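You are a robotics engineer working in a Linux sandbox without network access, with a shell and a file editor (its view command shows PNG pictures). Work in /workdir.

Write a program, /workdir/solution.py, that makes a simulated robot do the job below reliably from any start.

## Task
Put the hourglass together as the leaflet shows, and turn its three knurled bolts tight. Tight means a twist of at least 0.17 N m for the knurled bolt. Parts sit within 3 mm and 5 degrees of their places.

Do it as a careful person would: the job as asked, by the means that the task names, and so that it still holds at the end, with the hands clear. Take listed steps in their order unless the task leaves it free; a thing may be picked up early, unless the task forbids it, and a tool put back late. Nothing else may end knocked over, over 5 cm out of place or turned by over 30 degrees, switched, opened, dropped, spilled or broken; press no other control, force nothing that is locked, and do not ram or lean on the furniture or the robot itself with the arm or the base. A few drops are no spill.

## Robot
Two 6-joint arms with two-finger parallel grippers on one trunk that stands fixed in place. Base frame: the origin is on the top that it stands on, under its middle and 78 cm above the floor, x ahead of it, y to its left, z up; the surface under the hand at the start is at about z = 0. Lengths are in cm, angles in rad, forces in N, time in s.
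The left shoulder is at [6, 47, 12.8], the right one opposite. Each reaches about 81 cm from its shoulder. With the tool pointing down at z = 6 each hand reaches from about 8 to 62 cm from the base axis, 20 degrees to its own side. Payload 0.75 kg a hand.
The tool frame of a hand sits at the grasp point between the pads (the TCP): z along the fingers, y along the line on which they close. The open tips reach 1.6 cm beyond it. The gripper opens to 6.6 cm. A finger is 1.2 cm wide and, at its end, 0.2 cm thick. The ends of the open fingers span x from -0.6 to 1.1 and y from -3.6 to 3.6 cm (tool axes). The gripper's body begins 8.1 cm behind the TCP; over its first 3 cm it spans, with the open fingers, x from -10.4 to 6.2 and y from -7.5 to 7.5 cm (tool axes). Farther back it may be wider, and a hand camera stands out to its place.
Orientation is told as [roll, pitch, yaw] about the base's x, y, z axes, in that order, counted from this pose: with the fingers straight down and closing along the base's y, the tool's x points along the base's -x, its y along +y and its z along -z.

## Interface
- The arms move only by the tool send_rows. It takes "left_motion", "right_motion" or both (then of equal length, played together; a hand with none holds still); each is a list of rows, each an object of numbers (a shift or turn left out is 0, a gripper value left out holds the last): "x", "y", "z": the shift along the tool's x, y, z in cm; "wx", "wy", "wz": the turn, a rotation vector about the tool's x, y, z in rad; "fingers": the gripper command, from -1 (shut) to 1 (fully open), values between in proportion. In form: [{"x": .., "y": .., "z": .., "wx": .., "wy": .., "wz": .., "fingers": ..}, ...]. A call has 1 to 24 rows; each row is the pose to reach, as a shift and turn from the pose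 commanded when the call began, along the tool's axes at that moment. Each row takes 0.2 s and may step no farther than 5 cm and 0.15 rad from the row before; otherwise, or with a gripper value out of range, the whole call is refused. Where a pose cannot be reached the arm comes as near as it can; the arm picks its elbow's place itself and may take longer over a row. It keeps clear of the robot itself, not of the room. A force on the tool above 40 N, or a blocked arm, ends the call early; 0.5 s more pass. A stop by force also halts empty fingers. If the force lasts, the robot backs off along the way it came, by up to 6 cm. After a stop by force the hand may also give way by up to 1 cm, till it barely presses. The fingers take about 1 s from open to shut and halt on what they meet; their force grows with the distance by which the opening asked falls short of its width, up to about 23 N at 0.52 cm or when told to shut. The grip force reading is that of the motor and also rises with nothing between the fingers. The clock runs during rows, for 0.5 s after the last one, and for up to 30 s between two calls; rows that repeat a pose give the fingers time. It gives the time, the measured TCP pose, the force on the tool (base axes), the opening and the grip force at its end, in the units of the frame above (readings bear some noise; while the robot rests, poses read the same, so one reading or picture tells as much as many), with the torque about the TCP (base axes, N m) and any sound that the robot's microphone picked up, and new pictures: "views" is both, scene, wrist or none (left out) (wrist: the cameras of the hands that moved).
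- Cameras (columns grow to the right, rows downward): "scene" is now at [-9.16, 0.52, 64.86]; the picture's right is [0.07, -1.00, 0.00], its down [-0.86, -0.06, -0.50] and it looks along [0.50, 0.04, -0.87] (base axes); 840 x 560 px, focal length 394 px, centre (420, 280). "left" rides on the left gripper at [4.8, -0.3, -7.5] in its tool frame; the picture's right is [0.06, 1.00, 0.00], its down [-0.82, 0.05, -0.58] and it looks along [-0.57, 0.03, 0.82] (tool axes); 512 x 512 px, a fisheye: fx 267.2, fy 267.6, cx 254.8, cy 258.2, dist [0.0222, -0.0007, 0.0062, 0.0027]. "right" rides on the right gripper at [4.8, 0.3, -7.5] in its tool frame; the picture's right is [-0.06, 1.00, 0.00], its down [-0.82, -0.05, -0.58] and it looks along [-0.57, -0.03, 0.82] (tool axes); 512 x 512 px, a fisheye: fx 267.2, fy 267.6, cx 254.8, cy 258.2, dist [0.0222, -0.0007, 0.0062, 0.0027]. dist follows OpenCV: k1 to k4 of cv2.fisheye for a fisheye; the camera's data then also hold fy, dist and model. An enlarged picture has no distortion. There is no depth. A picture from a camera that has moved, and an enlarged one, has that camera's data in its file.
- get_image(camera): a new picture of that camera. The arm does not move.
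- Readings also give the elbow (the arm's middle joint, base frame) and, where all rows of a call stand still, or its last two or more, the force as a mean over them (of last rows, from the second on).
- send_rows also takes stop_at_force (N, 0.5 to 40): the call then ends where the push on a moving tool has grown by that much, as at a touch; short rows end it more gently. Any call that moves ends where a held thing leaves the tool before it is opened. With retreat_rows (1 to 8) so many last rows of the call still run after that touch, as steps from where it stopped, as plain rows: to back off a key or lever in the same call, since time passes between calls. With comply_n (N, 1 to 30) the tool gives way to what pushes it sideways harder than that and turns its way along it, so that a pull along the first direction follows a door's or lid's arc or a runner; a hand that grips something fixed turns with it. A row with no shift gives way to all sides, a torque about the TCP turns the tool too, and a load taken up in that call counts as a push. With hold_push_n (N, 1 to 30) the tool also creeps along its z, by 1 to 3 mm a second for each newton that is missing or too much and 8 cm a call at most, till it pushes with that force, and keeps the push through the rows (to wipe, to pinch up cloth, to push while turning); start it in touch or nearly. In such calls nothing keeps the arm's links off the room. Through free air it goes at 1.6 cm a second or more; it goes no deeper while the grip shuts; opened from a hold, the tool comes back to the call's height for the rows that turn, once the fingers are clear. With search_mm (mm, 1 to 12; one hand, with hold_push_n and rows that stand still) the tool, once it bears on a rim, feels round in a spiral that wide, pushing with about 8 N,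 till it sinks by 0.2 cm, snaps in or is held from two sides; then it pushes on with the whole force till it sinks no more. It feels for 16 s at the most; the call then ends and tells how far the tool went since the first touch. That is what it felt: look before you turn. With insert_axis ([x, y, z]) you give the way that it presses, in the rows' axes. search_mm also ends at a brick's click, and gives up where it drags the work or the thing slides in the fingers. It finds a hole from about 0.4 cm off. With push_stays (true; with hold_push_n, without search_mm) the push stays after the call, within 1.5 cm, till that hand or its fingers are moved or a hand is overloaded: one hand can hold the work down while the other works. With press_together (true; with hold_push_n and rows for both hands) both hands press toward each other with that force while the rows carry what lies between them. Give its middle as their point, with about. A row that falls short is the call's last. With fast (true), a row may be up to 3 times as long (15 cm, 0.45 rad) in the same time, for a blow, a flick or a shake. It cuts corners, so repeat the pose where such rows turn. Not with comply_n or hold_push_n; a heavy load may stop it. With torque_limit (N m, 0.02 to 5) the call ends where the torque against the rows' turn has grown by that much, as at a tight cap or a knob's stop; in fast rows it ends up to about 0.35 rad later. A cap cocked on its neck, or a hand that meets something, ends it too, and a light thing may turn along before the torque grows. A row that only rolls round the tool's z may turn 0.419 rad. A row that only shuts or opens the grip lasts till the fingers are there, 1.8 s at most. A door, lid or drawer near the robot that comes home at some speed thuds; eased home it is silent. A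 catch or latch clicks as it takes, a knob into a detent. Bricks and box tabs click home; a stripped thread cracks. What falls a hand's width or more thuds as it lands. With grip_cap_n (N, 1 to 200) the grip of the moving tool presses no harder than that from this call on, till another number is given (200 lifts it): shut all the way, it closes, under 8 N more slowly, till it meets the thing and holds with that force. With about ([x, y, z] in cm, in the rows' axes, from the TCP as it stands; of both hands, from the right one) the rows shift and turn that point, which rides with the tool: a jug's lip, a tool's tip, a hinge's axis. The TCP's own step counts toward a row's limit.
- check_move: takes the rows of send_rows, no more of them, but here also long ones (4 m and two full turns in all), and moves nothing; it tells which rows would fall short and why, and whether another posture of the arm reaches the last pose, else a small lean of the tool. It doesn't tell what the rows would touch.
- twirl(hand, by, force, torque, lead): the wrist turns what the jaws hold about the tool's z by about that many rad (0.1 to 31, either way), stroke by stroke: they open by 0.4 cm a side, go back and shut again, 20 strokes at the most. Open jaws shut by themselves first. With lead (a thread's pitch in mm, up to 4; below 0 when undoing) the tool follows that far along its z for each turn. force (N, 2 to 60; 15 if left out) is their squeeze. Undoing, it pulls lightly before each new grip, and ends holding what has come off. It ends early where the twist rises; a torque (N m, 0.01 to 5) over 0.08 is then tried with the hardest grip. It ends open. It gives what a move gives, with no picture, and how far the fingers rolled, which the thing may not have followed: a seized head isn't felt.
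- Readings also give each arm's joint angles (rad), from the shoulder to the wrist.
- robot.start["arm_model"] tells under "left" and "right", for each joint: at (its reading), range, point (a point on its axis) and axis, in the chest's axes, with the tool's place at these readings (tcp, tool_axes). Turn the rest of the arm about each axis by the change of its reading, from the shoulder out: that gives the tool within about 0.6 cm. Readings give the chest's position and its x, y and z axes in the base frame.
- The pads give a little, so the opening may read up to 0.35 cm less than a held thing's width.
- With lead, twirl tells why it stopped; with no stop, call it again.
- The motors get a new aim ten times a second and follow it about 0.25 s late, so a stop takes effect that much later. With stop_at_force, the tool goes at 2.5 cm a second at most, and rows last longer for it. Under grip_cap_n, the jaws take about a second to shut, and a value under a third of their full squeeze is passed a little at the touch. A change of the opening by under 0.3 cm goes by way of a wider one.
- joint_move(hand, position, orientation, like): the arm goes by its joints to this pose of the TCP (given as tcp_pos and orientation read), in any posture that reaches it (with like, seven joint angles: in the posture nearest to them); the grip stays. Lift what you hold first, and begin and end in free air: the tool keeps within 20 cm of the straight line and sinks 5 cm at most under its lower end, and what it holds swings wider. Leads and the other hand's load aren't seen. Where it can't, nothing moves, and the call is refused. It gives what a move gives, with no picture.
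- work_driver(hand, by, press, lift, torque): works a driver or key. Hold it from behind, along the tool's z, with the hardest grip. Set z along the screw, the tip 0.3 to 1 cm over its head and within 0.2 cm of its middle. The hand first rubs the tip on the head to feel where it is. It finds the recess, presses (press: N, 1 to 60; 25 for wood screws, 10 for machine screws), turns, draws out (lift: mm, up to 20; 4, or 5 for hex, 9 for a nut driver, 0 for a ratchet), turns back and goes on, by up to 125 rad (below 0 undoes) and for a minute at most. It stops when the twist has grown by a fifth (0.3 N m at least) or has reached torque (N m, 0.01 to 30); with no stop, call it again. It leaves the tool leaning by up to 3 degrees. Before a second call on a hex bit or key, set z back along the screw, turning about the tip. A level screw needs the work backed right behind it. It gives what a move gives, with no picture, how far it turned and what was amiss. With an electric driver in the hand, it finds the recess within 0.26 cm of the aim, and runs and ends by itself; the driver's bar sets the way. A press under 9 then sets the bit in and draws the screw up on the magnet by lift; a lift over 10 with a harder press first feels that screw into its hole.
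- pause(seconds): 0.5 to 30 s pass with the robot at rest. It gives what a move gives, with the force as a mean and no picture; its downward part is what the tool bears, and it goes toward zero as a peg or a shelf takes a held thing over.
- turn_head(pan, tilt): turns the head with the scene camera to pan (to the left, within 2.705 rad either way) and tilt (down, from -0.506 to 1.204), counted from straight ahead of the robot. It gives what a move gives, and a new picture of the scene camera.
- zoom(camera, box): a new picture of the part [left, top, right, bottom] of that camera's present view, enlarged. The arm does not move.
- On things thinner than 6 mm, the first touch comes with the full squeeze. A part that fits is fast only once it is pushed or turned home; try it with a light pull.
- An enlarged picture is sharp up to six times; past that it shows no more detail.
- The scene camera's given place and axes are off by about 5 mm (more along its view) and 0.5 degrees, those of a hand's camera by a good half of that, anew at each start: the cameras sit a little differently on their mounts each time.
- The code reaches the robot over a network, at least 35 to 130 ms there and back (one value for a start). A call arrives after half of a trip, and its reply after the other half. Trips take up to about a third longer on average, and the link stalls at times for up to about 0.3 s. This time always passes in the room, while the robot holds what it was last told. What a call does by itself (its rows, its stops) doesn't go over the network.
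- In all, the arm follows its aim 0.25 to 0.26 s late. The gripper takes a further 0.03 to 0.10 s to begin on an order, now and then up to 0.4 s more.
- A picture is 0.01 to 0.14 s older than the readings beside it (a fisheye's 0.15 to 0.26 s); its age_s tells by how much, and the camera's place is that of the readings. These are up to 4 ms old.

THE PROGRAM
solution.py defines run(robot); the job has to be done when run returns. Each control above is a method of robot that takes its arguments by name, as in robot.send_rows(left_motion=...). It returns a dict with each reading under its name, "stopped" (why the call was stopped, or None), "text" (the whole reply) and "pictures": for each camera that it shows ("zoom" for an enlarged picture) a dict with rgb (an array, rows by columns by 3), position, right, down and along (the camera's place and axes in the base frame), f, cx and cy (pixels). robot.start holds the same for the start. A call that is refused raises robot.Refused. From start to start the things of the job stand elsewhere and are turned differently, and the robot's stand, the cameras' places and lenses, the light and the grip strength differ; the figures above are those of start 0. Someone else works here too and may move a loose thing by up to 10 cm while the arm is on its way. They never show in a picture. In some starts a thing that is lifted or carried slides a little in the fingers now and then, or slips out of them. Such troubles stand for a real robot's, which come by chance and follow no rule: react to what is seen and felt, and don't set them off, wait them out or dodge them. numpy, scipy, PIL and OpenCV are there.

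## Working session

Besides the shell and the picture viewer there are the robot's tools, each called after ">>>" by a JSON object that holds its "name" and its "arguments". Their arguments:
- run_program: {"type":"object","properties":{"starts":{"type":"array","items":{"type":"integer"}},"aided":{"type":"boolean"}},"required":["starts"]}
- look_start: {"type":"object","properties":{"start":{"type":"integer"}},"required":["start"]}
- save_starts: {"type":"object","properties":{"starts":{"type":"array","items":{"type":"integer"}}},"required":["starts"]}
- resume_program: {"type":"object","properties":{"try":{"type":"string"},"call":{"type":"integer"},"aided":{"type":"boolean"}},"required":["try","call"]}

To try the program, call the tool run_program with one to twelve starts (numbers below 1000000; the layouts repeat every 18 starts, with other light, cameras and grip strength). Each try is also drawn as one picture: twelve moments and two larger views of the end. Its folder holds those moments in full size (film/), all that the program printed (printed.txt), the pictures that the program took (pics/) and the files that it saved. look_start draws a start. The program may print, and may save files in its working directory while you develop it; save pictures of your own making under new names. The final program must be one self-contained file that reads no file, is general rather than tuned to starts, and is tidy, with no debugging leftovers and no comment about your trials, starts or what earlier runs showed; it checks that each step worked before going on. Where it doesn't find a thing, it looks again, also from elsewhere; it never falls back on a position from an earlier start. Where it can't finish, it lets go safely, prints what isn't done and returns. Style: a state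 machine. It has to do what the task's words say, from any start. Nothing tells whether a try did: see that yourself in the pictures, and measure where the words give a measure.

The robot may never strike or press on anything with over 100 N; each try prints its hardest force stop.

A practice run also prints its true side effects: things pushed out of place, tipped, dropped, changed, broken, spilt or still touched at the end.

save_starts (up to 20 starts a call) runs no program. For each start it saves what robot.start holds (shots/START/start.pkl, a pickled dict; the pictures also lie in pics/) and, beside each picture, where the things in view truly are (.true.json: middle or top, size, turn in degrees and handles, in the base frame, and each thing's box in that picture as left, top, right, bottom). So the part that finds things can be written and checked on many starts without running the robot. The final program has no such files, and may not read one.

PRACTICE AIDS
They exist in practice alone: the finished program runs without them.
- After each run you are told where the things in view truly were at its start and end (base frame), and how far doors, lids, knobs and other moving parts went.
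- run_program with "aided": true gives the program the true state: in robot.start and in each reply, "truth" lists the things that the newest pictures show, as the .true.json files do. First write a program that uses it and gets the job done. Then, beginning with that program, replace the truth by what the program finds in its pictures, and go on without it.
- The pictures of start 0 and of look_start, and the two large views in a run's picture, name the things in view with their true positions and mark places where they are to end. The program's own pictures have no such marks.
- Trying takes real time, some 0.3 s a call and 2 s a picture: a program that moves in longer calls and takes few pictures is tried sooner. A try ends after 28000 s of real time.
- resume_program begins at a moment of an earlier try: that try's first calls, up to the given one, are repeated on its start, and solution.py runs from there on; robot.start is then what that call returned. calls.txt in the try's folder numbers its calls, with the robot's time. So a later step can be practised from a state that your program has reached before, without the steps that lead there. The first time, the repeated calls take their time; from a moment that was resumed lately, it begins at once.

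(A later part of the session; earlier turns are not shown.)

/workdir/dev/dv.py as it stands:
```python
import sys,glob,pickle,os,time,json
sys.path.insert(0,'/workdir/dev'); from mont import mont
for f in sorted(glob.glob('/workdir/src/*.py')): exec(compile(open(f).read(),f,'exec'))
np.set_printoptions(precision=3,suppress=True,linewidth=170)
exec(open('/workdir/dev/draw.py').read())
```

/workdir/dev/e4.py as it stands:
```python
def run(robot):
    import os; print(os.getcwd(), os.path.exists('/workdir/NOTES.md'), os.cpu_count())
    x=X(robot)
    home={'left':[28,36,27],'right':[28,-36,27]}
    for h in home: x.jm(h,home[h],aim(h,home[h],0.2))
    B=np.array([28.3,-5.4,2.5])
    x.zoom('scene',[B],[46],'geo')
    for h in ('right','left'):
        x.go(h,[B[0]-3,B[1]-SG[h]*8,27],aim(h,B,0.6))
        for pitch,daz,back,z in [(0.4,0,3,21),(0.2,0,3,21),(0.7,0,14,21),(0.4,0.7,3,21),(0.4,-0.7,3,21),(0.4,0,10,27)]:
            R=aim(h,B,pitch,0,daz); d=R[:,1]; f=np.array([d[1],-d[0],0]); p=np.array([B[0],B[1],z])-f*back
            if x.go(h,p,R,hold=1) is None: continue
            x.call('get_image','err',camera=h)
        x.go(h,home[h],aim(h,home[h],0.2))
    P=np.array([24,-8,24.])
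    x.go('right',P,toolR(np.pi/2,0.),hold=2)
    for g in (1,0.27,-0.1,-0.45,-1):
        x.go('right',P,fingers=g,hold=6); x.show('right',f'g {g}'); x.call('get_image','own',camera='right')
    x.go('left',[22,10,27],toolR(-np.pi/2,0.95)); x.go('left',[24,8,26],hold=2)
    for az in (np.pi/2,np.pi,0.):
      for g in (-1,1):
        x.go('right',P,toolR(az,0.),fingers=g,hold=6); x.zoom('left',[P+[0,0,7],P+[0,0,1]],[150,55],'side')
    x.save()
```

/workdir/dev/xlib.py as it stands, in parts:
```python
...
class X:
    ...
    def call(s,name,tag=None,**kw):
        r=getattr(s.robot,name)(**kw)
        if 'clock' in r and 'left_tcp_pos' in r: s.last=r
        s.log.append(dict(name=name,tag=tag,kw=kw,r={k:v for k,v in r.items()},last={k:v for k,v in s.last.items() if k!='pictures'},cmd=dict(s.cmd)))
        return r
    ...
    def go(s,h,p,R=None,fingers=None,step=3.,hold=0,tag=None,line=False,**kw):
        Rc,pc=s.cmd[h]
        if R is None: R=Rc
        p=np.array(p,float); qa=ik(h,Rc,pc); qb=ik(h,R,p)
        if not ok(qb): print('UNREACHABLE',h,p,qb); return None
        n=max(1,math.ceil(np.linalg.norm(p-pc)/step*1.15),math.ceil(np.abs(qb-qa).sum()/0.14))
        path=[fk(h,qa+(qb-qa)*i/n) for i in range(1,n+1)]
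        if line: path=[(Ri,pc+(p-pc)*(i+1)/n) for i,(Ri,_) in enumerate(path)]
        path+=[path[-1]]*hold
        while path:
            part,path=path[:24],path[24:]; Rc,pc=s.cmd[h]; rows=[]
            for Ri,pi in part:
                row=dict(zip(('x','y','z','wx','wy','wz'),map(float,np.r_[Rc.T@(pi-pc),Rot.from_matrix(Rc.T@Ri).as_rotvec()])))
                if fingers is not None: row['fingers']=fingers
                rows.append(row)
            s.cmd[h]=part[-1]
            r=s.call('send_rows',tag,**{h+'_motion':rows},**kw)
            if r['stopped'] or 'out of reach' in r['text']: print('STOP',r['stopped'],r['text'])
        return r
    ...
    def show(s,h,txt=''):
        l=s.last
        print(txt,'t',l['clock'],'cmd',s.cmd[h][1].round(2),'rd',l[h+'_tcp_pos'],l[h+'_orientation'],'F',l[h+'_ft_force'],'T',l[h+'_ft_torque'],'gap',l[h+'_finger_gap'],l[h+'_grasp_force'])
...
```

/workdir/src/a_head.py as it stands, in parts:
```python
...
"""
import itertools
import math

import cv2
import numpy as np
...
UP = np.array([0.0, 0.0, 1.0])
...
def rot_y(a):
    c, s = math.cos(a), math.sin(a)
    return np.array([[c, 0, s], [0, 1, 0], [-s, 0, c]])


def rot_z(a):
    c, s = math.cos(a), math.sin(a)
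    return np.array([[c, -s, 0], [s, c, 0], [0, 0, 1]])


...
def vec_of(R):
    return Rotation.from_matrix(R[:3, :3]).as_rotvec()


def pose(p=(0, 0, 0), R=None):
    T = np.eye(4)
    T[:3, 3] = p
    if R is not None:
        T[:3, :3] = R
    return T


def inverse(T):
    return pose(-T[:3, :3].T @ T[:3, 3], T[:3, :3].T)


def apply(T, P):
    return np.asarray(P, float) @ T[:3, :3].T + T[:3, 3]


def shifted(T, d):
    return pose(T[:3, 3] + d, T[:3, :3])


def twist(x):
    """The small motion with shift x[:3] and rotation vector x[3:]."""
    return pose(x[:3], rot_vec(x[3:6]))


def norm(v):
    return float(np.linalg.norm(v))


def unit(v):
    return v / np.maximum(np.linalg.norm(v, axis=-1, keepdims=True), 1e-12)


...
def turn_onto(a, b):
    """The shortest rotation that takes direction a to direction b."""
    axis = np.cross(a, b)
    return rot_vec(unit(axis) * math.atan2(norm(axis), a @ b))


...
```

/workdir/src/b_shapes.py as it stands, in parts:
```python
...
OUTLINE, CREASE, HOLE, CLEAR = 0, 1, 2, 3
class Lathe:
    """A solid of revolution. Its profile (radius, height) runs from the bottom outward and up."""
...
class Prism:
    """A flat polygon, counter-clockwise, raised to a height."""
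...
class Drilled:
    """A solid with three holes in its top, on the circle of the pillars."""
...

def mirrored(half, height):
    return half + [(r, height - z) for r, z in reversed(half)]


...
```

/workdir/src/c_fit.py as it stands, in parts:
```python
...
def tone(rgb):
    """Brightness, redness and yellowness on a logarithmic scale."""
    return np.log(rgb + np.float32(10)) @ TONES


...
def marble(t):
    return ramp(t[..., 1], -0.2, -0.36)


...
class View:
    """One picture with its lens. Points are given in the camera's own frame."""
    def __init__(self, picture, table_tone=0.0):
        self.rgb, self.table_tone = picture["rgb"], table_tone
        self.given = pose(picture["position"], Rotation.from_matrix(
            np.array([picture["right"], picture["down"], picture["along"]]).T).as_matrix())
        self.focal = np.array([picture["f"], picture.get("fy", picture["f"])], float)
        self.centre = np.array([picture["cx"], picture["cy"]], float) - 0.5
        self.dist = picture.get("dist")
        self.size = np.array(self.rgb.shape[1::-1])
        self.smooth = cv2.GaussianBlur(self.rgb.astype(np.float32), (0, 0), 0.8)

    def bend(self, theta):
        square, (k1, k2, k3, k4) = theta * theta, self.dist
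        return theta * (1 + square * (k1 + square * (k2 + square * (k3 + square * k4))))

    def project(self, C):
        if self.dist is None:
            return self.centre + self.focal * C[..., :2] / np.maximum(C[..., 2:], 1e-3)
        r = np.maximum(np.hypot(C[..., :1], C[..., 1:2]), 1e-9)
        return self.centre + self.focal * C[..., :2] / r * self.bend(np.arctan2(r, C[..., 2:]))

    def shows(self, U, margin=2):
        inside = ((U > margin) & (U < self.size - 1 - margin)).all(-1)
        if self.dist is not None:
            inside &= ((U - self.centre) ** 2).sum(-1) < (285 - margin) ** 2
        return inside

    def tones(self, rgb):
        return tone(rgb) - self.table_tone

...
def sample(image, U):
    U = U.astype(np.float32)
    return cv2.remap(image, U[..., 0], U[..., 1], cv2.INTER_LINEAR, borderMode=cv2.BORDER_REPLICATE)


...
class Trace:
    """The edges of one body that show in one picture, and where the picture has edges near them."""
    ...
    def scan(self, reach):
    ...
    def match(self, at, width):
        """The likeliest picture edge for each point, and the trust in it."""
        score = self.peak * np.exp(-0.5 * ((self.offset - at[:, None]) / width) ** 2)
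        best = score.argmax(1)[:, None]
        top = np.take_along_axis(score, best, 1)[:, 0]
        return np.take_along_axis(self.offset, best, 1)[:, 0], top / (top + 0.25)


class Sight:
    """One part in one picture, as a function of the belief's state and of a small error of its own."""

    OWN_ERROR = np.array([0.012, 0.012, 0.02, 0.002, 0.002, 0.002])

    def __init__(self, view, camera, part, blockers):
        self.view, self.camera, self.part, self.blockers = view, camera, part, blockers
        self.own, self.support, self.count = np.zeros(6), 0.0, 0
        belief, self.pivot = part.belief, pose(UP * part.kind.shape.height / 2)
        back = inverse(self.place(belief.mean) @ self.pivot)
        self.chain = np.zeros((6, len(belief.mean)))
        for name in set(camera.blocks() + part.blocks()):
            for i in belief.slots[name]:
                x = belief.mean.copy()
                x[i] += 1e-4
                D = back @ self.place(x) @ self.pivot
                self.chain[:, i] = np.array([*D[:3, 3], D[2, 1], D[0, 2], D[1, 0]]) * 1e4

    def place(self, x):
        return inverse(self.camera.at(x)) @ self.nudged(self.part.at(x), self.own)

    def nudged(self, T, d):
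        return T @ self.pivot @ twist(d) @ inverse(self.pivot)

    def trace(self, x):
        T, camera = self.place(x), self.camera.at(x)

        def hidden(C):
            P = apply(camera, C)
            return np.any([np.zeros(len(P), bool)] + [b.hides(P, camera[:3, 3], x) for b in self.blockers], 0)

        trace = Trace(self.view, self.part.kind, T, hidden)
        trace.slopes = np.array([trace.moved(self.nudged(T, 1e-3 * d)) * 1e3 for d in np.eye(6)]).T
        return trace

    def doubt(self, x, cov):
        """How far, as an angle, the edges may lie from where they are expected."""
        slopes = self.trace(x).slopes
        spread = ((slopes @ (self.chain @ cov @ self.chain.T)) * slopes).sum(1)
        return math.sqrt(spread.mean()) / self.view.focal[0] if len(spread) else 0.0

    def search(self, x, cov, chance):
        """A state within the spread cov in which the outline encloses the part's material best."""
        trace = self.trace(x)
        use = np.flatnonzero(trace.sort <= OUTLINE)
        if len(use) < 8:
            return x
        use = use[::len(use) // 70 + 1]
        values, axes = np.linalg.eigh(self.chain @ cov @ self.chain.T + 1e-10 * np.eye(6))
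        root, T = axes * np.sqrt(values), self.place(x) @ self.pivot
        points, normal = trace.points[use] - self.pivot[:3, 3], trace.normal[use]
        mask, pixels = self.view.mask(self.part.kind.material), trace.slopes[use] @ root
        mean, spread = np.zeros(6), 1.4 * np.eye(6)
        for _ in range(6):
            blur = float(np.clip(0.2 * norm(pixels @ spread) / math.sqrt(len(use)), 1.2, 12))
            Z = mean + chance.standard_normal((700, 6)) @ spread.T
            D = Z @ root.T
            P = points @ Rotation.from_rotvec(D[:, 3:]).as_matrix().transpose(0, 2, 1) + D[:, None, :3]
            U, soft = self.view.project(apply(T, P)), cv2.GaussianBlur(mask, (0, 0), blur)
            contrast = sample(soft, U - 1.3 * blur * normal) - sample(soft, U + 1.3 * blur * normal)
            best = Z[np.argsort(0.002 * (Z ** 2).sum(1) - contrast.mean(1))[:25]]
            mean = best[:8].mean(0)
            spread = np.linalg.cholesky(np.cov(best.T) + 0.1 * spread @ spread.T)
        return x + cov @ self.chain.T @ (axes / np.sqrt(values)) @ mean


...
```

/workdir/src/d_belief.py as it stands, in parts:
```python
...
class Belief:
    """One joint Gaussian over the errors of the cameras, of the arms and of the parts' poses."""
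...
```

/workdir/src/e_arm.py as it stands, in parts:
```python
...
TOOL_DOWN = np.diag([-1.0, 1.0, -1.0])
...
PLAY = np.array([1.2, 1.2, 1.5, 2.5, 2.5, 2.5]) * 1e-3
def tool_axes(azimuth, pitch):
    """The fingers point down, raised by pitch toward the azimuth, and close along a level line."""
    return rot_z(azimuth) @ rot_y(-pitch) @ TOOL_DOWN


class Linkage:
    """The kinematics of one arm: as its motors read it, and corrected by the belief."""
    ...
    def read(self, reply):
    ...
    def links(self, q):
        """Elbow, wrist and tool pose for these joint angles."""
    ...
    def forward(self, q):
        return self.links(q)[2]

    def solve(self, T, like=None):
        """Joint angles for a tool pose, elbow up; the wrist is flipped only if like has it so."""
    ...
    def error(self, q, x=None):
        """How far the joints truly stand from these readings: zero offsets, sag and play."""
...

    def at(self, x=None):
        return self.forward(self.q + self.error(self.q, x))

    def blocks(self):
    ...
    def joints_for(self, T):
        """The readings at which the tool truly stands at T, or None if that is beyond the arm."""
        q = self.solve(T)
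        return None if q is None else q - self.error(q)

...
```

View /tmp/a.png

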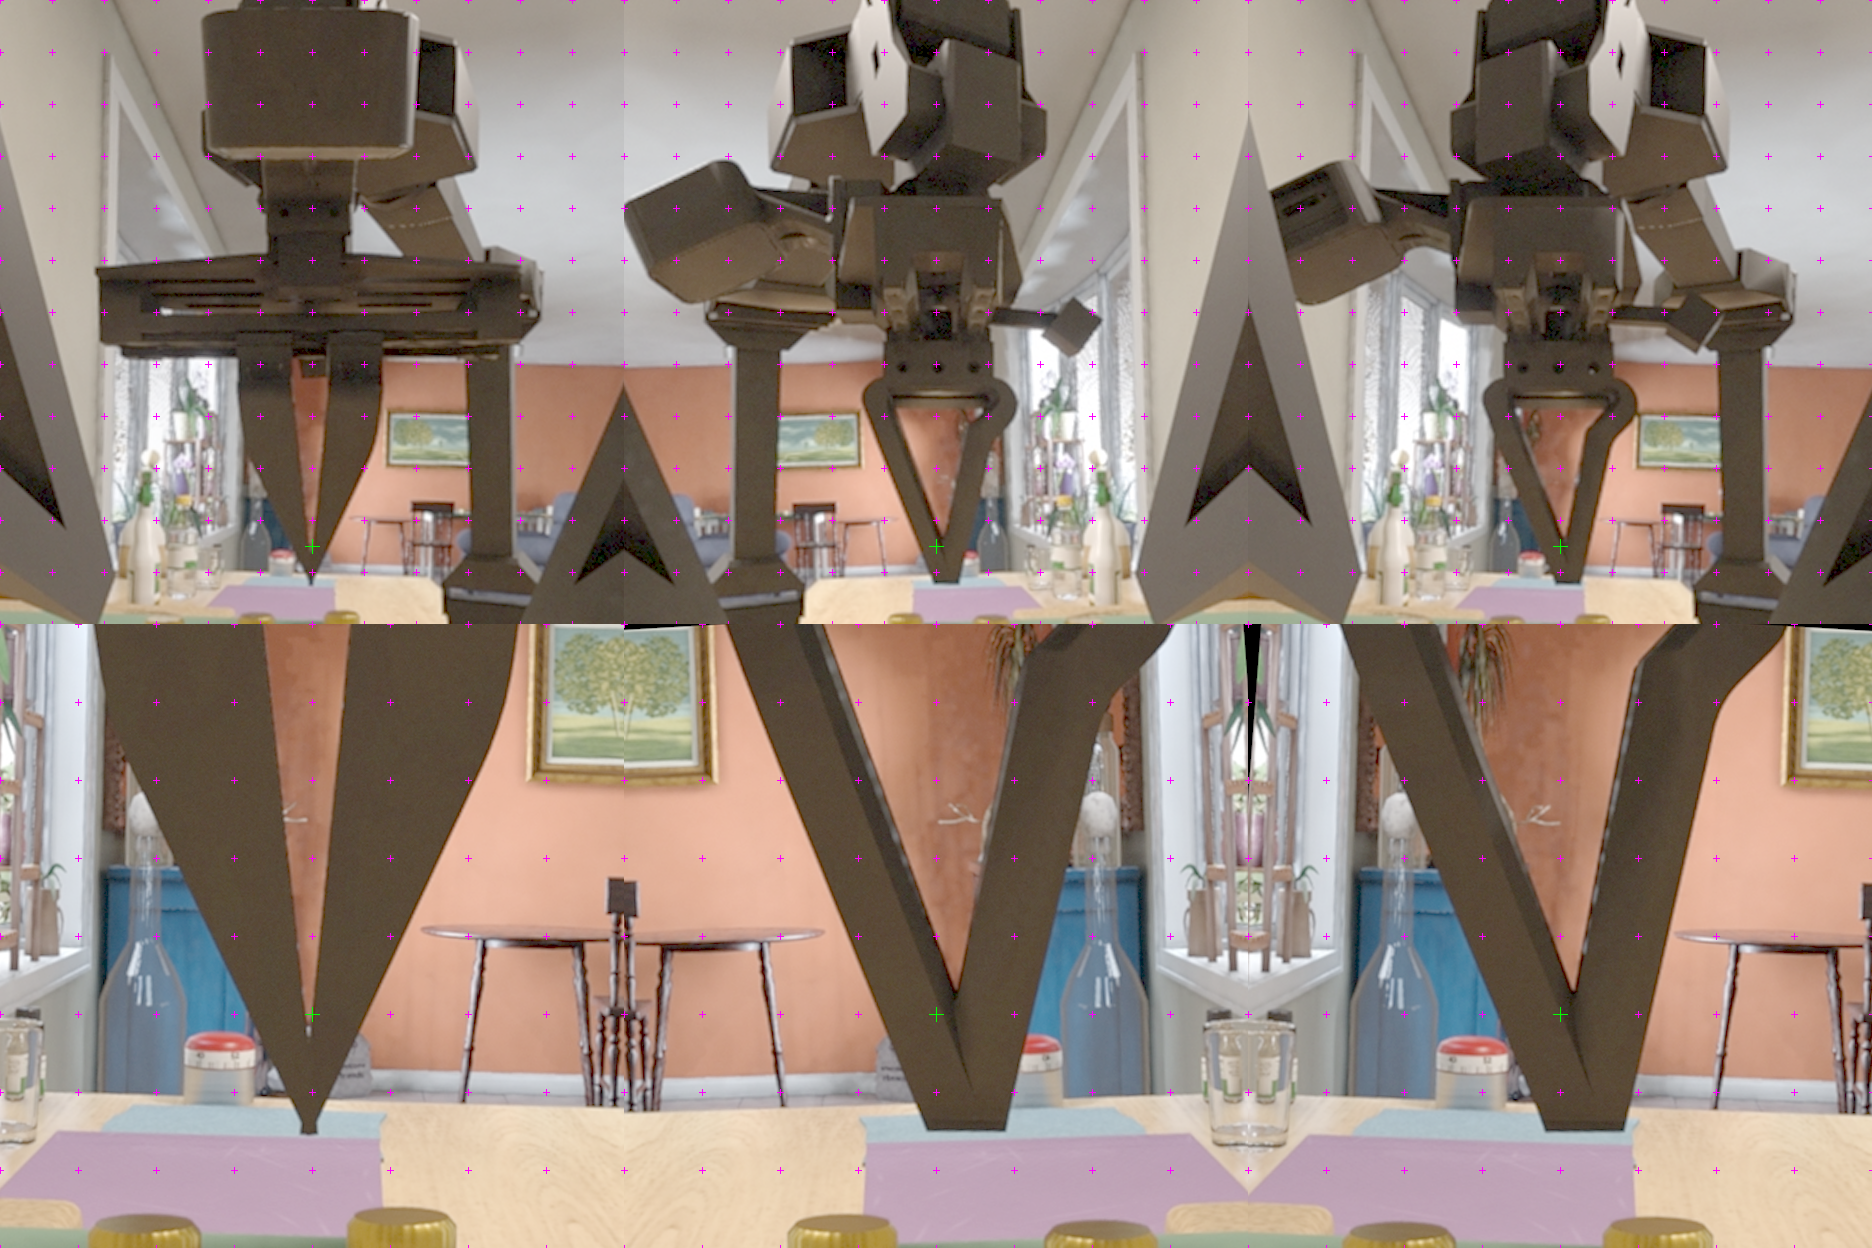

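```bash
cd /workdir
cat > /tmp/v.py <<'E'
exec(open('/workdir/dev/dv.py').read())
for run in ['005_start0','005_start1','005_start3','005_start8']:
    L=pickle.load(open(f'/workdir/runs/{run}/log.pkl','rb')); k=int(run.split('start')[1]); S=pickle.load(open(f'/workdir/shots/{k}/start.pkl','rb'))
    B=Belief()
    for side in ('left','right'):
        a=Linkage(B,side,S); prev=a.q.copy(); rows=[]
        for l in L:
            a.read(l['last'])
            if l['name']=='send_rows' and side+'_motion' in l['kw']:
                R,p=l['cmd'][side]; qc=a.solve(pose(p,R)); e,w,T=a.links(a.q)
                lv=[norm((T[:3,3]-11*T[:3,2]-a.shoulder)[:2]),norm((w-e)[:2]),np.hypot(*T[:2,2])]
                rows.append(np.r_[qc-a.q,a.q-prev,lv])
            prev=a.q.copy()
        rows=np.array(rows); out=[]
        for j in range(6):
            m=np.abs(rows[:,6+j])>.03; s=np.sign(rows[m,6+j]); A=np.c_[s*0+1,s]
            if j==1: A=np.c_[rows[m,12]/45,s]
            c=np.linalg.lstsq(A,rows[m,j],rcond=None)[0]; out.append('%5.1f±%4.1f(%.1f)'%(c[0]*1e3,c[1]*1e3,1e3*np.std(rows[m,j]-A@c)))
        print(run,side[0],len(rows),' '.join(out))
E
python3 /tmp/v.py; sed -n 1,60p runs/004_start0/printed.txt | cut -c1-210
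```

```text
005_start0 l 22   1.4± 3.6(2.3) -19.9±18.8(3.9)  -7.4± 7.6(6.7)  -0.6± 5.6(3.0)  -1.8± 6.0(4.9)   4.3± 3.2(2.0)
005_start0 r 28  -0.3± 1.4(2.4) -18.2±16.1(3.3)  -9.5± 9.1(5.3)  -2.2± 2.7(8.5)   1.1± 4.0(5.2)   0.2± 2.3(6.8)
005_start1 l 19  -1.2± 4.1(1.4) -20.8±18.5(3.8)  -7.8± 9.4(2.8)   3.0± 4.1(1.8)  -0.5± 5.4(2.8)  -0.9± 3.2(4.6)
005_start1 r 19   0.4± 3.0(1.4) -20.3±15.8(2.9)  -6.5± 7.4(2.7)   1.0± 3.8(2.1)  -0.9± 3.9(3.1)  -0.2± 4.2(1.5)
005_start3 l 13   0.4± 2.8(1.0) -22.5±22.2(6.7)  -3.5±11.0(11.4)   2.2± 6.1(0.6)  -3.3± 6.8(6.2)  -2.9± 6.8(3.5)
005_start3 r 20  -0.7± 1.2(1.2) -17.9±15.8(3.3)  -8.5±10.0(4.4)   0.6± 1.6(1.7)  -0.5± 8.3(3.5)  -1.7± 3.8(1.9)
005_start8 l 19  -1.2± 3.8(0.9) -21.2±17.9(4.0)  -8.2± 7.9(4.6)   0.8± 4.7(1.0)  -0.1± 4.9(2.8)   0.5± 2.8(2.7)
005_start8 r 19   0.4± 3.4(1.9) -20.5±18.4(3.9)  -8.5± 9.4(4.4)   1.3± 3.5(1.1)   0.9± 5.9(4.3)   0.1± 3.0(3.3)
jm t 1.5 cmd [30. 32. 27.] rd [30.25, 31.75, 26.24] [0.0, 0.028, -0.56] F [3.2, -2.2, 1.6] T [0.09, 0.06, 0.01] gap 6.61 0.1
jm t 2.9 cmd [ 30. -32.  27.] rd [30.26, -31.69, 26.38] [-0.002, 0.028, 0.554] F [3.3, 1.0, 1.9] T [0.0, 0.07, -0.03] gap 6.6 0.0
pose 0 0 0 t 46.9 cmd [27.43 -7.03 12.86] rd [27.21, -7.15, 12.3] [0.0, 0.014, 1.08] F [-1.9, -3.1, -1.9] T [0.06, -0.07, 0.0] gap 6.6 0.0
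pose 0 0 8 t 48.8 cmd [26.1  -9.5  20.38] rd [26.13, -9.6, 18.36] [0.0, 0.047, 1.077] F [-0.2, -0.3, -2.7] T [0.08, -0.08, -0.01] gap 6.6 0.1
pose 0 0.8 4 t 51.4 cmd [25.18 -6.29 16.62] rd [25.12, -6.64, 16.08] [-0.017, 0.016, 0.279] F [-1.1, -3.5, -1.1] T [-0.09, 0.0, 0.01] gap 6.6 0.1
pose 0 -0.8 4 t 55.2 cmd [29.29 -8.5  16.62] rd [29.14, -8.62, 15.96] [0.014, 0.01, 1.88] F [-0.8, -0.4, -0.3] T [-0.05, 0.01, -0.01] gap 6.6 0.0
pose 0 1.6 4 t 60.1 cmd [25.48 -3.78 16.62] rd [25.46, -4.01, 15.96] [-0.019, 0.0, -0.52] F [-1.7, -3.9, -2.3] T [0.07, 0.0, 0.03] gap 6.6 0.1
pose 0 -1.6 4 t 64.1 cmd [31.21 -6.85 16.62] rd [28.46, -5.38, 15.85] [-0.009, -0.014, -1.983] F [0.5, 1.6, 1.0] T [-0.03, -0.04, -0.02] gap 6.6 0.0
pose 0.3 0 4 t 65.1 cmd [ 24.86 -11.81  15.03] rd [28.59, -5.48, 15.83] [-0.01, -0.016, -1.986] F [0.5, 1.0, 1.2] T [0.01, -0.05, -0.01] gap 6.6 0.0
pose 0.5 0 4 t 66.8 cmd [ 23.75 -13.88  13.33] rd [29.8, -3.3, 15.05] [-0.019, -0.213, -1.986] F [-3.4, -6.1, -1.4] T [0.07, -0.02, 0.0] gap 6.6 0.1
pose 0.5 0 10 t 68.3 cmd [ 21.61 -17.89  17.28] rd [30.39, -1.92, 17.4] [-0.014, -0.213, -1.986] F [-1.2, -3.0, -1.2] T [0.04, 0.02, 0.04] gap 6.6 0.1
pose 0.3 0.6 4 t 69.3 cmd [ 23.5  -10.47  15.2 ] rd [30.39, -1.9, 17.03] [-0.013, -0.22, -1.986] F [0.5, 2.2, 1.3] T [-0.05, 0.09, 0.02] gap 6.6 0.0
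pose 0.3 -0.6 4 t 72.5 cmd [ 26.74 -12.2   15.2 ] rd [26.95, -2.45, 16.04] [-0.234, -0.076, -0.782] F [3.3, 7.3, 2.0] T [-0.04, 0.05, -0.02] gap 6.6 0.1
pose -0.2 0 4 t 75.0 cmd [28.12 -5.73 16.98] rd [29.98, -8.74, 17.29] [-0.154, 0.309, -1.445] F [3.4, 3.9, 0.8] T [-0.07, 0.03, 0.04] gap 6.6 0.1
pose 0 0 4 t 76.8 cmd [26.76 -8.26 16.62] rd [29.39, -6.08, 18.29] [-0.133, 0.129, -1.414] F [-2.8, -4.6, -2.2] T [0.11, 0.0, 0.0] gap 6.6 0.0
```

```bash
cd /workdir; python3 - <<'E'
p='src/a_head.py'; s=open(p).read()
s=s.replace('''def norm(v):''','''def untwist(T):
    return np.r_[T[:3, 3], vec_of(T)]


def norm(v):''')
s=s.rstrip()+'''


def circle(radius, height, count):
    return [(radius * math.cos(a), radius * math.sin(a), height)
            for a in np.linspace(0, 2 * math.pi, count, False)]


class Trouble(Exception):
    """Something did not go as expected; the state machine decides what to do about it."""


'''
s=s.replace("import math\n","import math\nfrom collections import namedtuple\n")
open(p,'w').write(s)

p='src/b_shapes.py'; s=open(p).read()
s=s[:s.index('def mirrored')]+'''class Vessel:
    """A clear solid with an opaque filling."""

    def __init__(self, wall, filling):
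        self.wall, self.filling, self.height = wall, filling, wall.height

    def edges(self, eye):
        wall = self.wall.edges(eye)
        wall = wall[~self.wall.hides(wall[:, :3] + 0.02 * unit(wall[:, 6:9]), eye)]
        wall[:, 9] = CLEAR
        return np.vstack([self.filling.edges(eye), wall])

    def hides(self, P, eye):
        return self.filling.hides(P, eye)


def mirrored(half, height):
    return half + [(r, height - z) for r, z in reversed(half) if z < height / 2]


def threefold(points):
    return np.vstack([np.array(points) @ rot_z(k * THIRD).T for k in range(3)])


THIRD = 2 * math.pi / 3
SEAT_RADIUS = 4.61
SEATS = threefold([(SEAT_RADIUS, 0, 0)])


'''
open(p,'w').write(s)

p='src/c_fit.py'; s=open(p).read()
s=s[:s.index('class Sight:')]+'''class Sight:
    """One part in one picture: expected at a pose in the camera's frame, within a covariance.

    Its offset from that pose is a shift and a turn about the part's middle.
    """

    def __init__(self, view, kind, expected, spread, blockers):
        self.view, self.kind, self.expected, self.spread = view, kind, expected, spread
        self.blockers = [(shape, inverse(T)) for shape, T in blockers]
        self.offset, self.settled, self.support, self.surprise = np.zeros(6), spread, 0.0, 0.0
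        self.trace = self.traced()

    def place(self, offset):
        return self.expected @ twist(offset) @ pose(-self.kind.middle)

    def hidden(self, C):
        hidden = np.zeros(len(C), bool)
        for shape, back in self.blockers:
            hidden |= shape.hides(apply(back, C), back[:3, 3])
        return hidden

    def traced(self):
        trace = Trace(self.view, self.kind, self.place(self.offset), self.hidden)
        trace.slopes = np.array([trace.moved(self.place(self.offset + d)) * 1e3 for d in 1e-3 * np.eye(6)]).T
        return trace

    def doubt(self):
        """How many pixels the edges may lie from where they are expected."""
        return math.sqrt(((self.trace.slopes @ self.spread) * self.trace.slopes).sum(1).mean())

    def search(self, chance):
        """Draws poses, ever closer to those in which the outline encloses the part's material."""
        trace = self.trace
        use = np.flatnonzero(trace.sort == OUTLINE if (trace.sort == OUTLINE).sum() > 30 else trace.sort <= CREASE)
        if len(use) < 8:
            return
        use = use[::len(use) // 70 + 1]
        root, mask = np.linalg.cholesky(self.spread), self.view.mask(self.kind.material)
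        points, normal, pixels = trace.points[use] - self.kind.middle, trace.normal[use], trace.slopes[use] @ root
        mean, scatter = np.zeros(6), 1.4 * np.eye(6)
        for _ in range(6):
            blur = float(np.clip(0.2 * norm(pixels @ scatter) / math.sqrt(len(use)), 1.2, 12))
            Z = mean + chance.standard_normal((600, 6)) @ scatter.T
            D = Z @ root.T
            P = points @ Rotation.from_rotvec(D[:, 3:]).as_matrix().transpose(0, 2, 1) + D[:, None, :3]
            U, soft = self.view.project(apply(self.expected, P)), cv2.GaussianBlur(mask, (0, 0), blur)
            contrast = sample(soft, U - 1.3 * blur * normal) - sample(soft, U + 1.3 * blur * normal)
            best = Z[np.argsort(0.002 * (Z ** 2).sum(1) - contrast.mean(1))[:25]]
            mean = best[:8].mean(0)
            scatter = np.linalg.cholesky(np.cov(best.T) + 0.1 * scatter @ scatter.T)
        self.offset = root @ mean

    def refine(self, widest):
        """Lays the part's edges on the picture's edges, looking for them ever closer by."""
        prior, finest = np.linalg.inv(self.spread), max(1.0, 0.0012 * self.view.focal[0])
        for width in np.geomspace(max(widest, 1.5 * finest), finest, 5):
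            trace = self.trace = self.traced()
            if not trace.count:
                return
            trace.scan(2.5 * width)
            step = np.zeros(6)
            for shrink in (1, 0.7, 0.5):
                at = trace.slopes @ step
                target, trust = trace.match(at, width)
                scale = max(0.6 * width * shrink, 0.5 * finest)
                weight = trust / (1 + ((target - at) / scale) ** 2) / (2 * scale) ** 2
                self.settled = np.linalg.inv(prior + trace.slopes.T @ (trace.slopes * weight[:, None]))
                pull = trace.slopes.T @ (weight * (target - at)) - prior @ (self.offset + step)
                step = step + self.settled @ pull
            self.offset = self.offset + step
        self.support = float(np.mean((trust > 0.4) & (np.abs(target - at) < 1.3 * finest)))
        self.surprise = math.sqrt(self.offset @ prior @ self.offset)

    def solve(self, chance):
        """Fits from the expected pose and, if that is in doubt, from the best pose of a search too."""
        doubt, focal = self.doubt(), self.view.focal[0]
        self.refine(min(1.5 * doubt, 0.012 * focal))
        if doubt > 0.004 * focal and (self.support < 0.8 or doubt > 0.015 * focal):
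            rival = copy.copy(self)
            rival.offset, rival.support = np.zeros(6), 0.0
            rival.trace = rival.traced()
            rival.search(chance)
            rival.refine(min(doubt, 0.008 * focal))
            if rival.merit() > self.merit():
                return rival
        return self

    def merit(self):
        return self.support * min(self.trace.count, 60) / 60 - 0.003 * self.surprise ** 2


'''
s=s.replace('''        self.smooth = cv2.GaussianBlur(self.rgb.astype(np.float32), (0, 0), 0.8)
''','''        self.smooth = cv2.GaussianBlur(self.rgb.astype(np.float32), (0, 0), 0.8)
        self.clear = np.zeros(self.rgb.shape[:2], np.uint8)
        self.clear[3:-3, 3:-3] = 1
        if self.dist is not None:
            self.clear &= cv2.circle(0 * self.clear, tuple(int(c) for c in self.centre), 282, 1, -1)
''')
a=s.index('    def shows(self'); b=s.index('    def tones(')
s=s[:a]+'''    def blank(self, C):
        """Takes the convex body with these corners out of the picture."""
        C = C[C[:, 2] > 0.3]
        if len(C) > 2:
            outline = cv2.convexHull(np.clip(self.project(C), -9000, 9000).astype(np.int32))
            cv2.fillConvexPoly(self.clear, outline, 0)

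    def shows(self, U):
        at = np.clip(U, 0, self.size - 1).astype(int)
        return self.clear[at[..., 1], at[..., 0]] > 0

'''+s[b:]
open(p,'w').write(s)
p='src/a_head.py'; s=open(p).read(); s=s.replace("import itertools\n","import copy\nimport itertools\n"); open(p,'w').write(s)
E
cat > src/c_kinds.py <<'E'
# ---------------------------------------------------------------------------- the kinds of parts

# Where the fingertips hold a part (a point in its frame), its width there, how far the fingers open
# for it, the tool's pitches to choose from, and how high it must rise to come off its stand.
Grip = namedtuple("Grip", "point width opening pitches rise")


class Kind:
    """What is known of a kind of part. Its frame has the origin under its middle and z along its axis.

    hull lists cylinders (x, y, radius, bottom, top) that enclose it; inside and outside are points
    that show, and do not show, its material; level is the height at which it is laid out.
    """

    def __init__(self, name, shape, material, hull, inside, outside, level=0.0, grip=None, round=True):
        self.name, self.shape, self.material, self.hull = name, shape, material, np.array(hull, float)
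        self.stencil, self.inside = np.vstack([inside, outside]), len(inside)
        self.level, self.grip, self.round, self.middle = level, grip, round, UP * shape.height / 2
        balls = []
        for x, y, radius, bottom, top in hull:
            size = min(radius, (top - bottom) / 2, 1.3)
            for z in np.linspace(bottom + size, top - size, 1 + round_up((top - bottom - 2 * size) / 1.3)):
                balls += [(x + a, y + b, z, size) for a, b, _ in circle(radius - size, 0, 8 if radius > size else 1)]
        self.balls = np.array(balls)


def plate_outline():
    end = [(SEAT_RADIUS + 1.53 * math.cos(a), 1.53 * math.sin(a), 0) for a in np.radians(range(-90, 91, 30))]
    return threefold([(2.0, -1.5, 0)] + end + [(2.0, 1.5, 0)])[:, :2]


BASE = Kind(
    "base",
    Drilled(Lathe([(0, 0), (6.4, 0), (6.4, 2.19), (6.1, 2.5), (2.128, 2.5), (2.128, 1.8), (0, 1.8)],
                  creases=(2,), holes=(4,), skip=(1,), spacing=0.3), 0.58),
    marble, [(0, 0, 6.4, 0, 2.5)], circle(3.3, 2.5, 4) + circle(5.6, 2.5, 8), circle(8.2, 1.2, 12), round=False)
RING = Kind(
    "cork ring",
    Lathe([(1.22, 0), (2.1, 0), (2.1, 1.7), (1.22, 1.7), (1.22, 0)]),
    cork, [(0, 0, 2.1, 0, 1.7)], circle(1.66, 1.7, 8), circle(3.3, 0.85, 8),
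    grip=Grip((0, 0, 0.85), 4.2, 5.8, (0.1, 0.2, 0.3), 1.5))
GLASS = Kind(
    "sand glass",
    Vessel(Lathe(mirrored([(0, 0), (1.05, 0), (1.19, 0.14), (1.19, 1.1), (1.62, 1.1), (2.35, 1.75), (2.5, 2.55),
                           (2.28, 3.4), (1.55, 4.45), (0.35, 5.6)], 11.2)),
           Lathe([(0, 0.1), (1.07, 0.1), (1.07, 1.2), (1.55, 1.2), (2.24, 1.8), (2.38, 2.46), (0, 3.75)])),
    sand, [(0, 0, 1.2, 0, 11.2), (0, 0, 2.5, 1.3, 9.9)], circle(1.4, 2.6, 6), circle(3.7, 2.4, 8),
    grip=Grip((0, 0, 10.25), 2.38, 4.2, (0.1, 0.2, 0.3), 2.2))
PILLAR = Kind(
    "pillar",
    Lathe(mirrored([(0, 0), (0.41, 0), (0.538, 0.14), (0.538, 0.7), (0.888, 0.7), (0.888, 1.92), (0.735, 2.21),
                    (0.888, 2.5)], 13.1)),
    walnut, [(0, 0, 0.9, 0, 13.1)], [(0, 0, z) for z in np.linspace(1, 12.3, 8)],
    [(x, 0, z) for x in (-1.9, 1.9) for z in (2, 5, 8, 11)], level=1.6,
    grip=Grip((0, 0, 9.8), 1.78, 3.4, (0.35, 0.5), 3.6))
PLATE = Kind(
    "top plate",
    Drilled(Prism(plate_outline(), 1.2), 0.625),
    walnut, [(0, 0, 2.5, 0, 1.2)] + [(x, y, 1.6, 0, 1.2) for x, y, _ in SEATS],
    threefold([(1.5, 0, 1.2), (3.2, 0, 1.2), (5.0, 0.95, 1.2), (5.0, -0.95, 1.2)]),
    threefold([(-4.2, 0, 0.6), (4.4, 3.2, 0.6), (4.4, -3.2, 0.6), (7.5, 0, 0.6)]),
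    grip=Grip((3.1, 0, 0.25), 3.0, 4.8, (0.1, 0.2, 0.3), 1.5), round=False)
BOLT = Kind(
    "knurled bolt",
    Lathe([(0, 0), (0.245, 0), (0.245, 14.25), (1.13, 14.25), (1.235, 14.36), (1.235, 15.72), (1.1, 15.85),
           (0, 15.85)]),
    brass, [(0, 0, 0.3, 0, 14.3), (0, 0, 1.25, 14.25, 15.85)],
    circle(0.6, 15.3, 4) + [(0, 0, z) for z in (5, 7.5, 10, 12.5)], circle(2.5, 15, 6), level=0.6,
    grip=Grip((0, 0, 14.4), 2.47, 4.2, (0.4, 0.55), 4.6))


E
python3 - <<'E'
p='/workdir/src/c_kinds.py'; s=open(p).read()
s=s.replace("round_up(","math.ceil(").replace("round=True","turned=True").replace("self.round, self.middle = level, grip, round,","self.turned, self.middle = level, grip, turned,").replace("round=False","turned=False")
open(p,'w').write(s)
E
cat > src/d_belief.py <<'E'
# ---------------------------------------------------------------------------- the belief about the world

class Belief:
    """One joint Gaussian over the errors of the cameras, of the arms and of the parts' poses."""

    def __init__(self):
        self.slots, self.mean, self.cov = {}, np.zeros(0), np.zeros((0, 0))

    def renew(self, name, sigma, keep=0.0):
        """Forgets all but the share keep of what is known about a block, whose spread is sigma."""
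        sigma = np.asarray(sigma, float)
        if name not in self.slots:
            self.slots[name] = np.arange(len(self.mean), len(self.mean) + len(sigma))
            self.mean, self.cov = np.pad(self.mean, (0, len(sigma))), np.pad(self.cov, (0, len(sigma)))
        i = self.slots[name]
        self.mean[i] *= keep
        self.cov[i] *= keep
        self.cov[:, i] *= keep
        self.cov[i, i] += (1 - keep ** 2) * sigma ** 2

    def loosen(self, name, sigma):
        i = self.slots[name]
        self.cov[i, i] += np.asarray(sigma, float) ** 2

    def get(self, name, x=None):
        return (self.mean if x is None else x)[self.slots[name]]

    def slopes(self, relation, blocks):
        """How a pose that depends on these blocks shifts and turns with the state."""
        back, slopes = inverse(relation(self.mean)), np.zeros((6, len(self.mean)))
        for i in np.concatenate([self.slots[name] for name in set(blocks)]):
            x = self.mean.copy()
            x[i] += 1e-5
            D = back @ relation(x)
            slopes[:, i] = np.array([*D[:3, 3], D[2, 1], D[0, 2], D[1, 0]]) * 1e5
        return slopes

    def absorb(self, relation, slopes, sight):
        """Takes in the pose that a sight has found for this relation."""
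        gain, x = self.cov @ slopes.T @ np.linalg.inv(sight.spread), self.mean
        found = sight.expected @ twist(sight.offset)
        for _ in range(3):
            x = self.mean + gain @ (untwist(inverse(relation(x)) @ found) + slopes @ (x - self.mean))
        cov = self.cov - gain @ (sight.spread - sight.settled) @ gain.T
        self.mean, self.cov = x, (cov + cov.T) / 2


class Part:
    """A rigid part that lies on the table, sits on another part or is held by an arm."""

    def __init__(self, belief, name, kind):
        self.belief, self.name, self.kind = belief, name, kind
        self.parent, self.anchor, self.offset = None, np.eye(4), np.eye(4)
        self.known = self.fitted = False

    def put(self, T, sigma, parent=None, pivot=(0, 0, 0)):
        """Sets the pose in the world; its errors are shifts and turns about the pivot, in the part's axes."""
        self.parent, self.known = parent, True
        self.anchor, self.offset = T @ pose(pivot), pose(-np.asarray(pivot, float))
        if parent is not None:
            self.anchor = inverse(parent.at()) @ self.anchor
        self.belief.renew(self.name, sigma)

    def at(self, x=None):
        T = self.anchor @ twist(self.belief.get(self.name, x)) @ self.offset
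        return T if self.parent is None else self.parent.at(x) @ T

    def blocks(self):
        return [self.name] + (self.parent.blocks() if self.parent is not None else [])

    def middle(self):
        return apply(self.at(), self.kind.middle)

    def balls(self):
        return np.c_[apply(self.at(), self.kind.balls[:, :3]), self.kind.balls[:, 3]]

    def cylinders(self):
        """Rows of middle, axis, radius and half length."""
        T, hull = self.at(), self.kind.hull
        middles = apply(T, np.c_[hull[:, :2], hull[:, 3:].mean(1)])
        return np.c_[middles, np.tile(T[:3, 2], (len(hull), 1)), hull[:, 2], (hull[:, 4] - hull[:, 3]) / 2]


def table_tone(view):
    """The usual tone of the table between the arms."""
    grid = np.stack(np.meshgrid(np.arange(5, 50.0), np.arange(-20, 25.0), [0.0]), -1).reshape(-1, 1, 3)
    U = view.project(apply(inverse(view.given), grid))
    tones = tone(sample(view.smooth, U)[view.shows(U)])
    return np.median(tones[tones[:, 0] > np.percentile(tones[:, 0], 80) - 0.5], 0)


class SceneCamera:
    def __init__(self, belief, picture):
        self.belief, self.name, self.whole = belief, "scene", View(picture)
        self.table_tone = table_tone(self.whole)
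        belief.renew("scene", [0.5, 0.5, 0.8, 0.01, 0.01, 0.01])

    def at(self, x=None, q=None):
        return self.whole.given @ twist(self.belief.get("scene", x))

    def blocks(self):
        return ["scene"]


class HandCamera:
    def __init__(self, belief, arm, picture):
        self.belief, self.arm, self.whole, self.name = belief, arm, View(picture), arm.side
        self.table_tone = table_tone(self.whole)
        self.mount = inverse(arm.forward(arm.q)) @ self.whole.given
        belief.renew(arm.side + " camera", [0.3, 0.3, 0.45, 0.006, 0.006, 0.006])

    def at(self, x=None, q=None):
        return self.arm.at(x, q) @ self.mount @ twist(self.belief.get(self.name + " camera", x))

    def blocks(self):
        return self.arm.blocks() + [self.name + " camera"]


E
python3 - <<'E'
p='/workdir/src/e_arm.py'; s=open(p).read()
s=s.lstrip('\n')
s=s.replace('''    def at(self, x=None):
        return self.forward(self.q + self.error(self.q, x))
''','''    def at(self, x=None, q=None):
        """The tool's true pose, now or at the readings q."""
        q = self.q if q is None else q
        return self.forward(q + self.error(q, x))
''')
s=s.rstrip()+'''


# The hand's shape in the tool's frame. A finger's sections give z, its x from and to, and its inner
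# and outer y, counted from half the gap. Balls give x, y, z and radius.
TIP = np.array([0.37, 0, 1.5])
FINGER = np.array([(1.5, -0.15, 0.9, -0.1, 0.15), (0.4, -0.7, 1.1, 0, 0.5), (-0.9, -1.2, 1.4, 0.12, 1.1),
                   (-2.3, -1.7, 1.7, 0.27, 1.8), (-3.8, -2.25, 2.05, 0.42, 2.45), (-5.3, -2.8, 3.0, 0.58, 2.7),
                   (-7.2, -2.2, 2.4, 0.7, 2.7)])
FINGER_BALLS = np.array([(x, (inner + outer) / 2, z, r) for z, left, right, inner, outer in FINGER
                         for r in [(outer - inner) / 2] for x in np.linspace(left + r, right - r, 3)])
BODY_BALLS = np.array([(0, y, -9.2, 2.3) for y in (-5.6, -2.8, 0, 2.8, 5.6)] + [
    (5.1, 0, -8.4, 1.3), (0, 0, -12, 3.7), (-4.8, 0, -12, 2.4), (-8.4, 0, -11.8, 3.6), (0, 0, -17, 4), (0, 0, -21, 4.2)])


def finger_corners(gap, side, first, last, margin):
    return np.array([(x, side * (gap / 2 + y), z + margin) for z, left, right, inner, outer in FINGER[first:last]
                     for x in (left - margin, right + margin) for y in (inner - margin, outer + margin)])


class Arm(Linkage):
    """An arm that is moved by rows, with the sag and the friction of its joints allowed for."""

    def __init__(self, link, belief, side, start):
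        super().__init__(belief, side, start)
        self.link, self.load = link, None
        self.sag = np.array([0, -20, -8, 0, 0, 0]) * 1e-3
        self.drag = np.array([3, 18, 8.5, 4, 5, 3]) * 1e-3
        self.aim, self.way = self.q + self.sag, np.zeros(6)
        self.home = self.solve(pose((28, -36 * self.sign, 27), tool_axes(0.46 * self.sign, 0.2)))

    def update(self, reply):
        before = self.q
        self.read(reply)
        moved = np.abs(self.q - before).max()
        if moved > 3e-4:
            self.belief.renew(self.side + " play", PLAY, 0.9 * math.exp(-moved / 0.3))

    def balls(self, q=None, gap=None):
        """Balls that enclose the fingers, the hand and the forearm."""
        q = self.q if q is None else q
        elbow, wrist, T = self.links(q + self.error(q))
        finger = FINGER_BALLS + (0, (self.gap if gap is None else gap) / 2, 0, 0)
        hand = np.vstack([finger, finger * (1, -1, 1, 1), BODY_BALLS])
        forearm = np.c_[np.linspace(wrist, elbow, 7)[1:], np.full(6, 4.2)]
        return np.vstack([np.c_[apply(T, hand[:, :3]), hand[:, 3]], forearm])

    def jump(self, q):
        """Goes by the robot's own joint move, after which the commanded pose is known."""
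        T = self.forward(q + self.sag)
        angles = Rotation.from_matrix(T[:3, :3] @ TOOL_DOWN.T).as_euler("xyz")
        self.link.call("joint_move", hand=self.side, position=T[:3, 3].tolist(), orientation=angles.tolist(),
                       like=np.insert(q, 2, 0).tolist())
        self.aim = q + self.sag

    def send(self, aims, gap=None, **options):
        """Commands these joint angles, one a row. Returns the last reply."""
        steps = [self.aim]
        for aim in aims:
            step = untwist(inverse(self.forward(steps[-1])) @ self.forward(aim))
            count = max(1, math.ceil(max(norm(step[:3]) / 4.5, norm(step[3:]) / 0.135)))
            steps += list(np.linspace(steps[-1], aim, count + 1)[1:])
        fingers = {} if gap is None else {"fingers": float(np.clip(gap / 3.3 - 1, -1, 1))}
        for first in range(1, len(steps), 24):
            back, batch = inverse(self.forward(self.aim)), steps[first:first + 24]
            rows = [dict(zip(("x", "y", "z", "wx", "wy", "wz"), untwist(back @ self.forward(aim)).tolist()), **fingers)
                    for aim in batch]
            reply = self.link.call("send_rows", **{self.side + "_motion": rows}, **options)
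            self.aim = batch[-1]
            if reply["stopped"] or "out of reach" in reply["text"]:
                self.lose_aim()
                raise Trouble(f"the {self.side} arm stopped short: {reply['stopped'] or 'out of reach'}")
        return reply

    def lose_aim(self):
        self.aim, self.way = self.q + self.sag, np.zeros(6)

    def follow(self, path, gap=None, free=True, **options):
        """Moves through these joint readings; in free air it learns how far the joints trail."""
        start, before, anchor, aims = self.q, self.way, self.q, []
        for q in path:
            moving = np.abs(q - anchor) > 7e-4
            self.way, anchor = np.where(moving, np.sign(q - anchor), self.way), np.where(moving, q, anchor)
            asked = anchor != start
            aims.append(np.where(asked, q + self.sag + self.drag * self.way, self.aim))
        reply = self.send(aims + [aims[-1]] * 2, gap, **options)
        if free:
            short = np.clip((path[-1] - self.q) * asked, -0.012, 0.012)
            turned = (self.way * before < 0) & (np.abs(path[-1] - start).max() < 0.15)
            drag = np.clip(self.drag + 0.35 * short * self.way * turned, 0.001, 0.03)
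            self.sag, self.drag = self.sag + 0.7 * short - (drag - self.drag) * self.way, drag
        return reply

    def line(self, goal, vias=(), point=TIP, pace=2.5):
        """Readings that take a point of the tool straight to the readings goal; None if out of reach."""
        start, end = self.at(), self.at(q=goal)
        corners = np.array([apply(start, point), *vias, apply(end, point)])
        marks = np.r_[0, np.cumsum(np.linalg.norm(np.diff(corners, axis=0), axis=1) + 1e-6)]
        count = math.ceil(1.25 * max(marks[-1] / pace, norm(goal - self.q) * 20 / pace))
        speeds = np.minimum(np.minimum(np.arange(1, count + 1), np.arange(count, 0, -1)), 3)
        path, least = [], min(0.03, self.leeway(self.q) - 0.01)
        for t in np.cumsum(speeds)[:-1] / speeds.sum():
            R = self.at(q=self.q + t * (goal - self.q))[:3, :3]
            q = self.joints_for(pose([np.interp(t * marks[-1], marks, c) for c in corners.T] - R @ point, R))
            if self.leeway(q) < least or np.abs(q - (path[-1] if path else self.q)).max() > 0.5:
                return None
            path.append(q)
        return path + [goal]

    def glide(self, T, pace=1.5, **options):
        """Takes the tool straight to the true pose T."""
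        goal = self.joints_for(T)
        path = self.line(goal, pace=pace) if self.leeway(goal) > 0.01 else None
        if path is None:
            raise Trouble(f"the {self.side} arm cannot reach")
        return self.follow(path, **options)

    def settle(self, T, point=TIP, within=0.1, tries=3):
        """Corrects until a point of the tool stands where it would with the tool at T."""
        for _ in range(tries):
            if norm(apply(self.at(), point) - apply(T, point)) < within:
                break
            self.glide(T)

    def fingers(self, gap, **options):
        return self.send([self.aim] * 3, gap, **options)


'''
open(p,'w').write(s)
E
cat > src/f_world.py <<'E'
# ---------------------------------------------------------------------------- seeing and finding

class Link:
    """Passes calls to the robot and its readings to the arms."""

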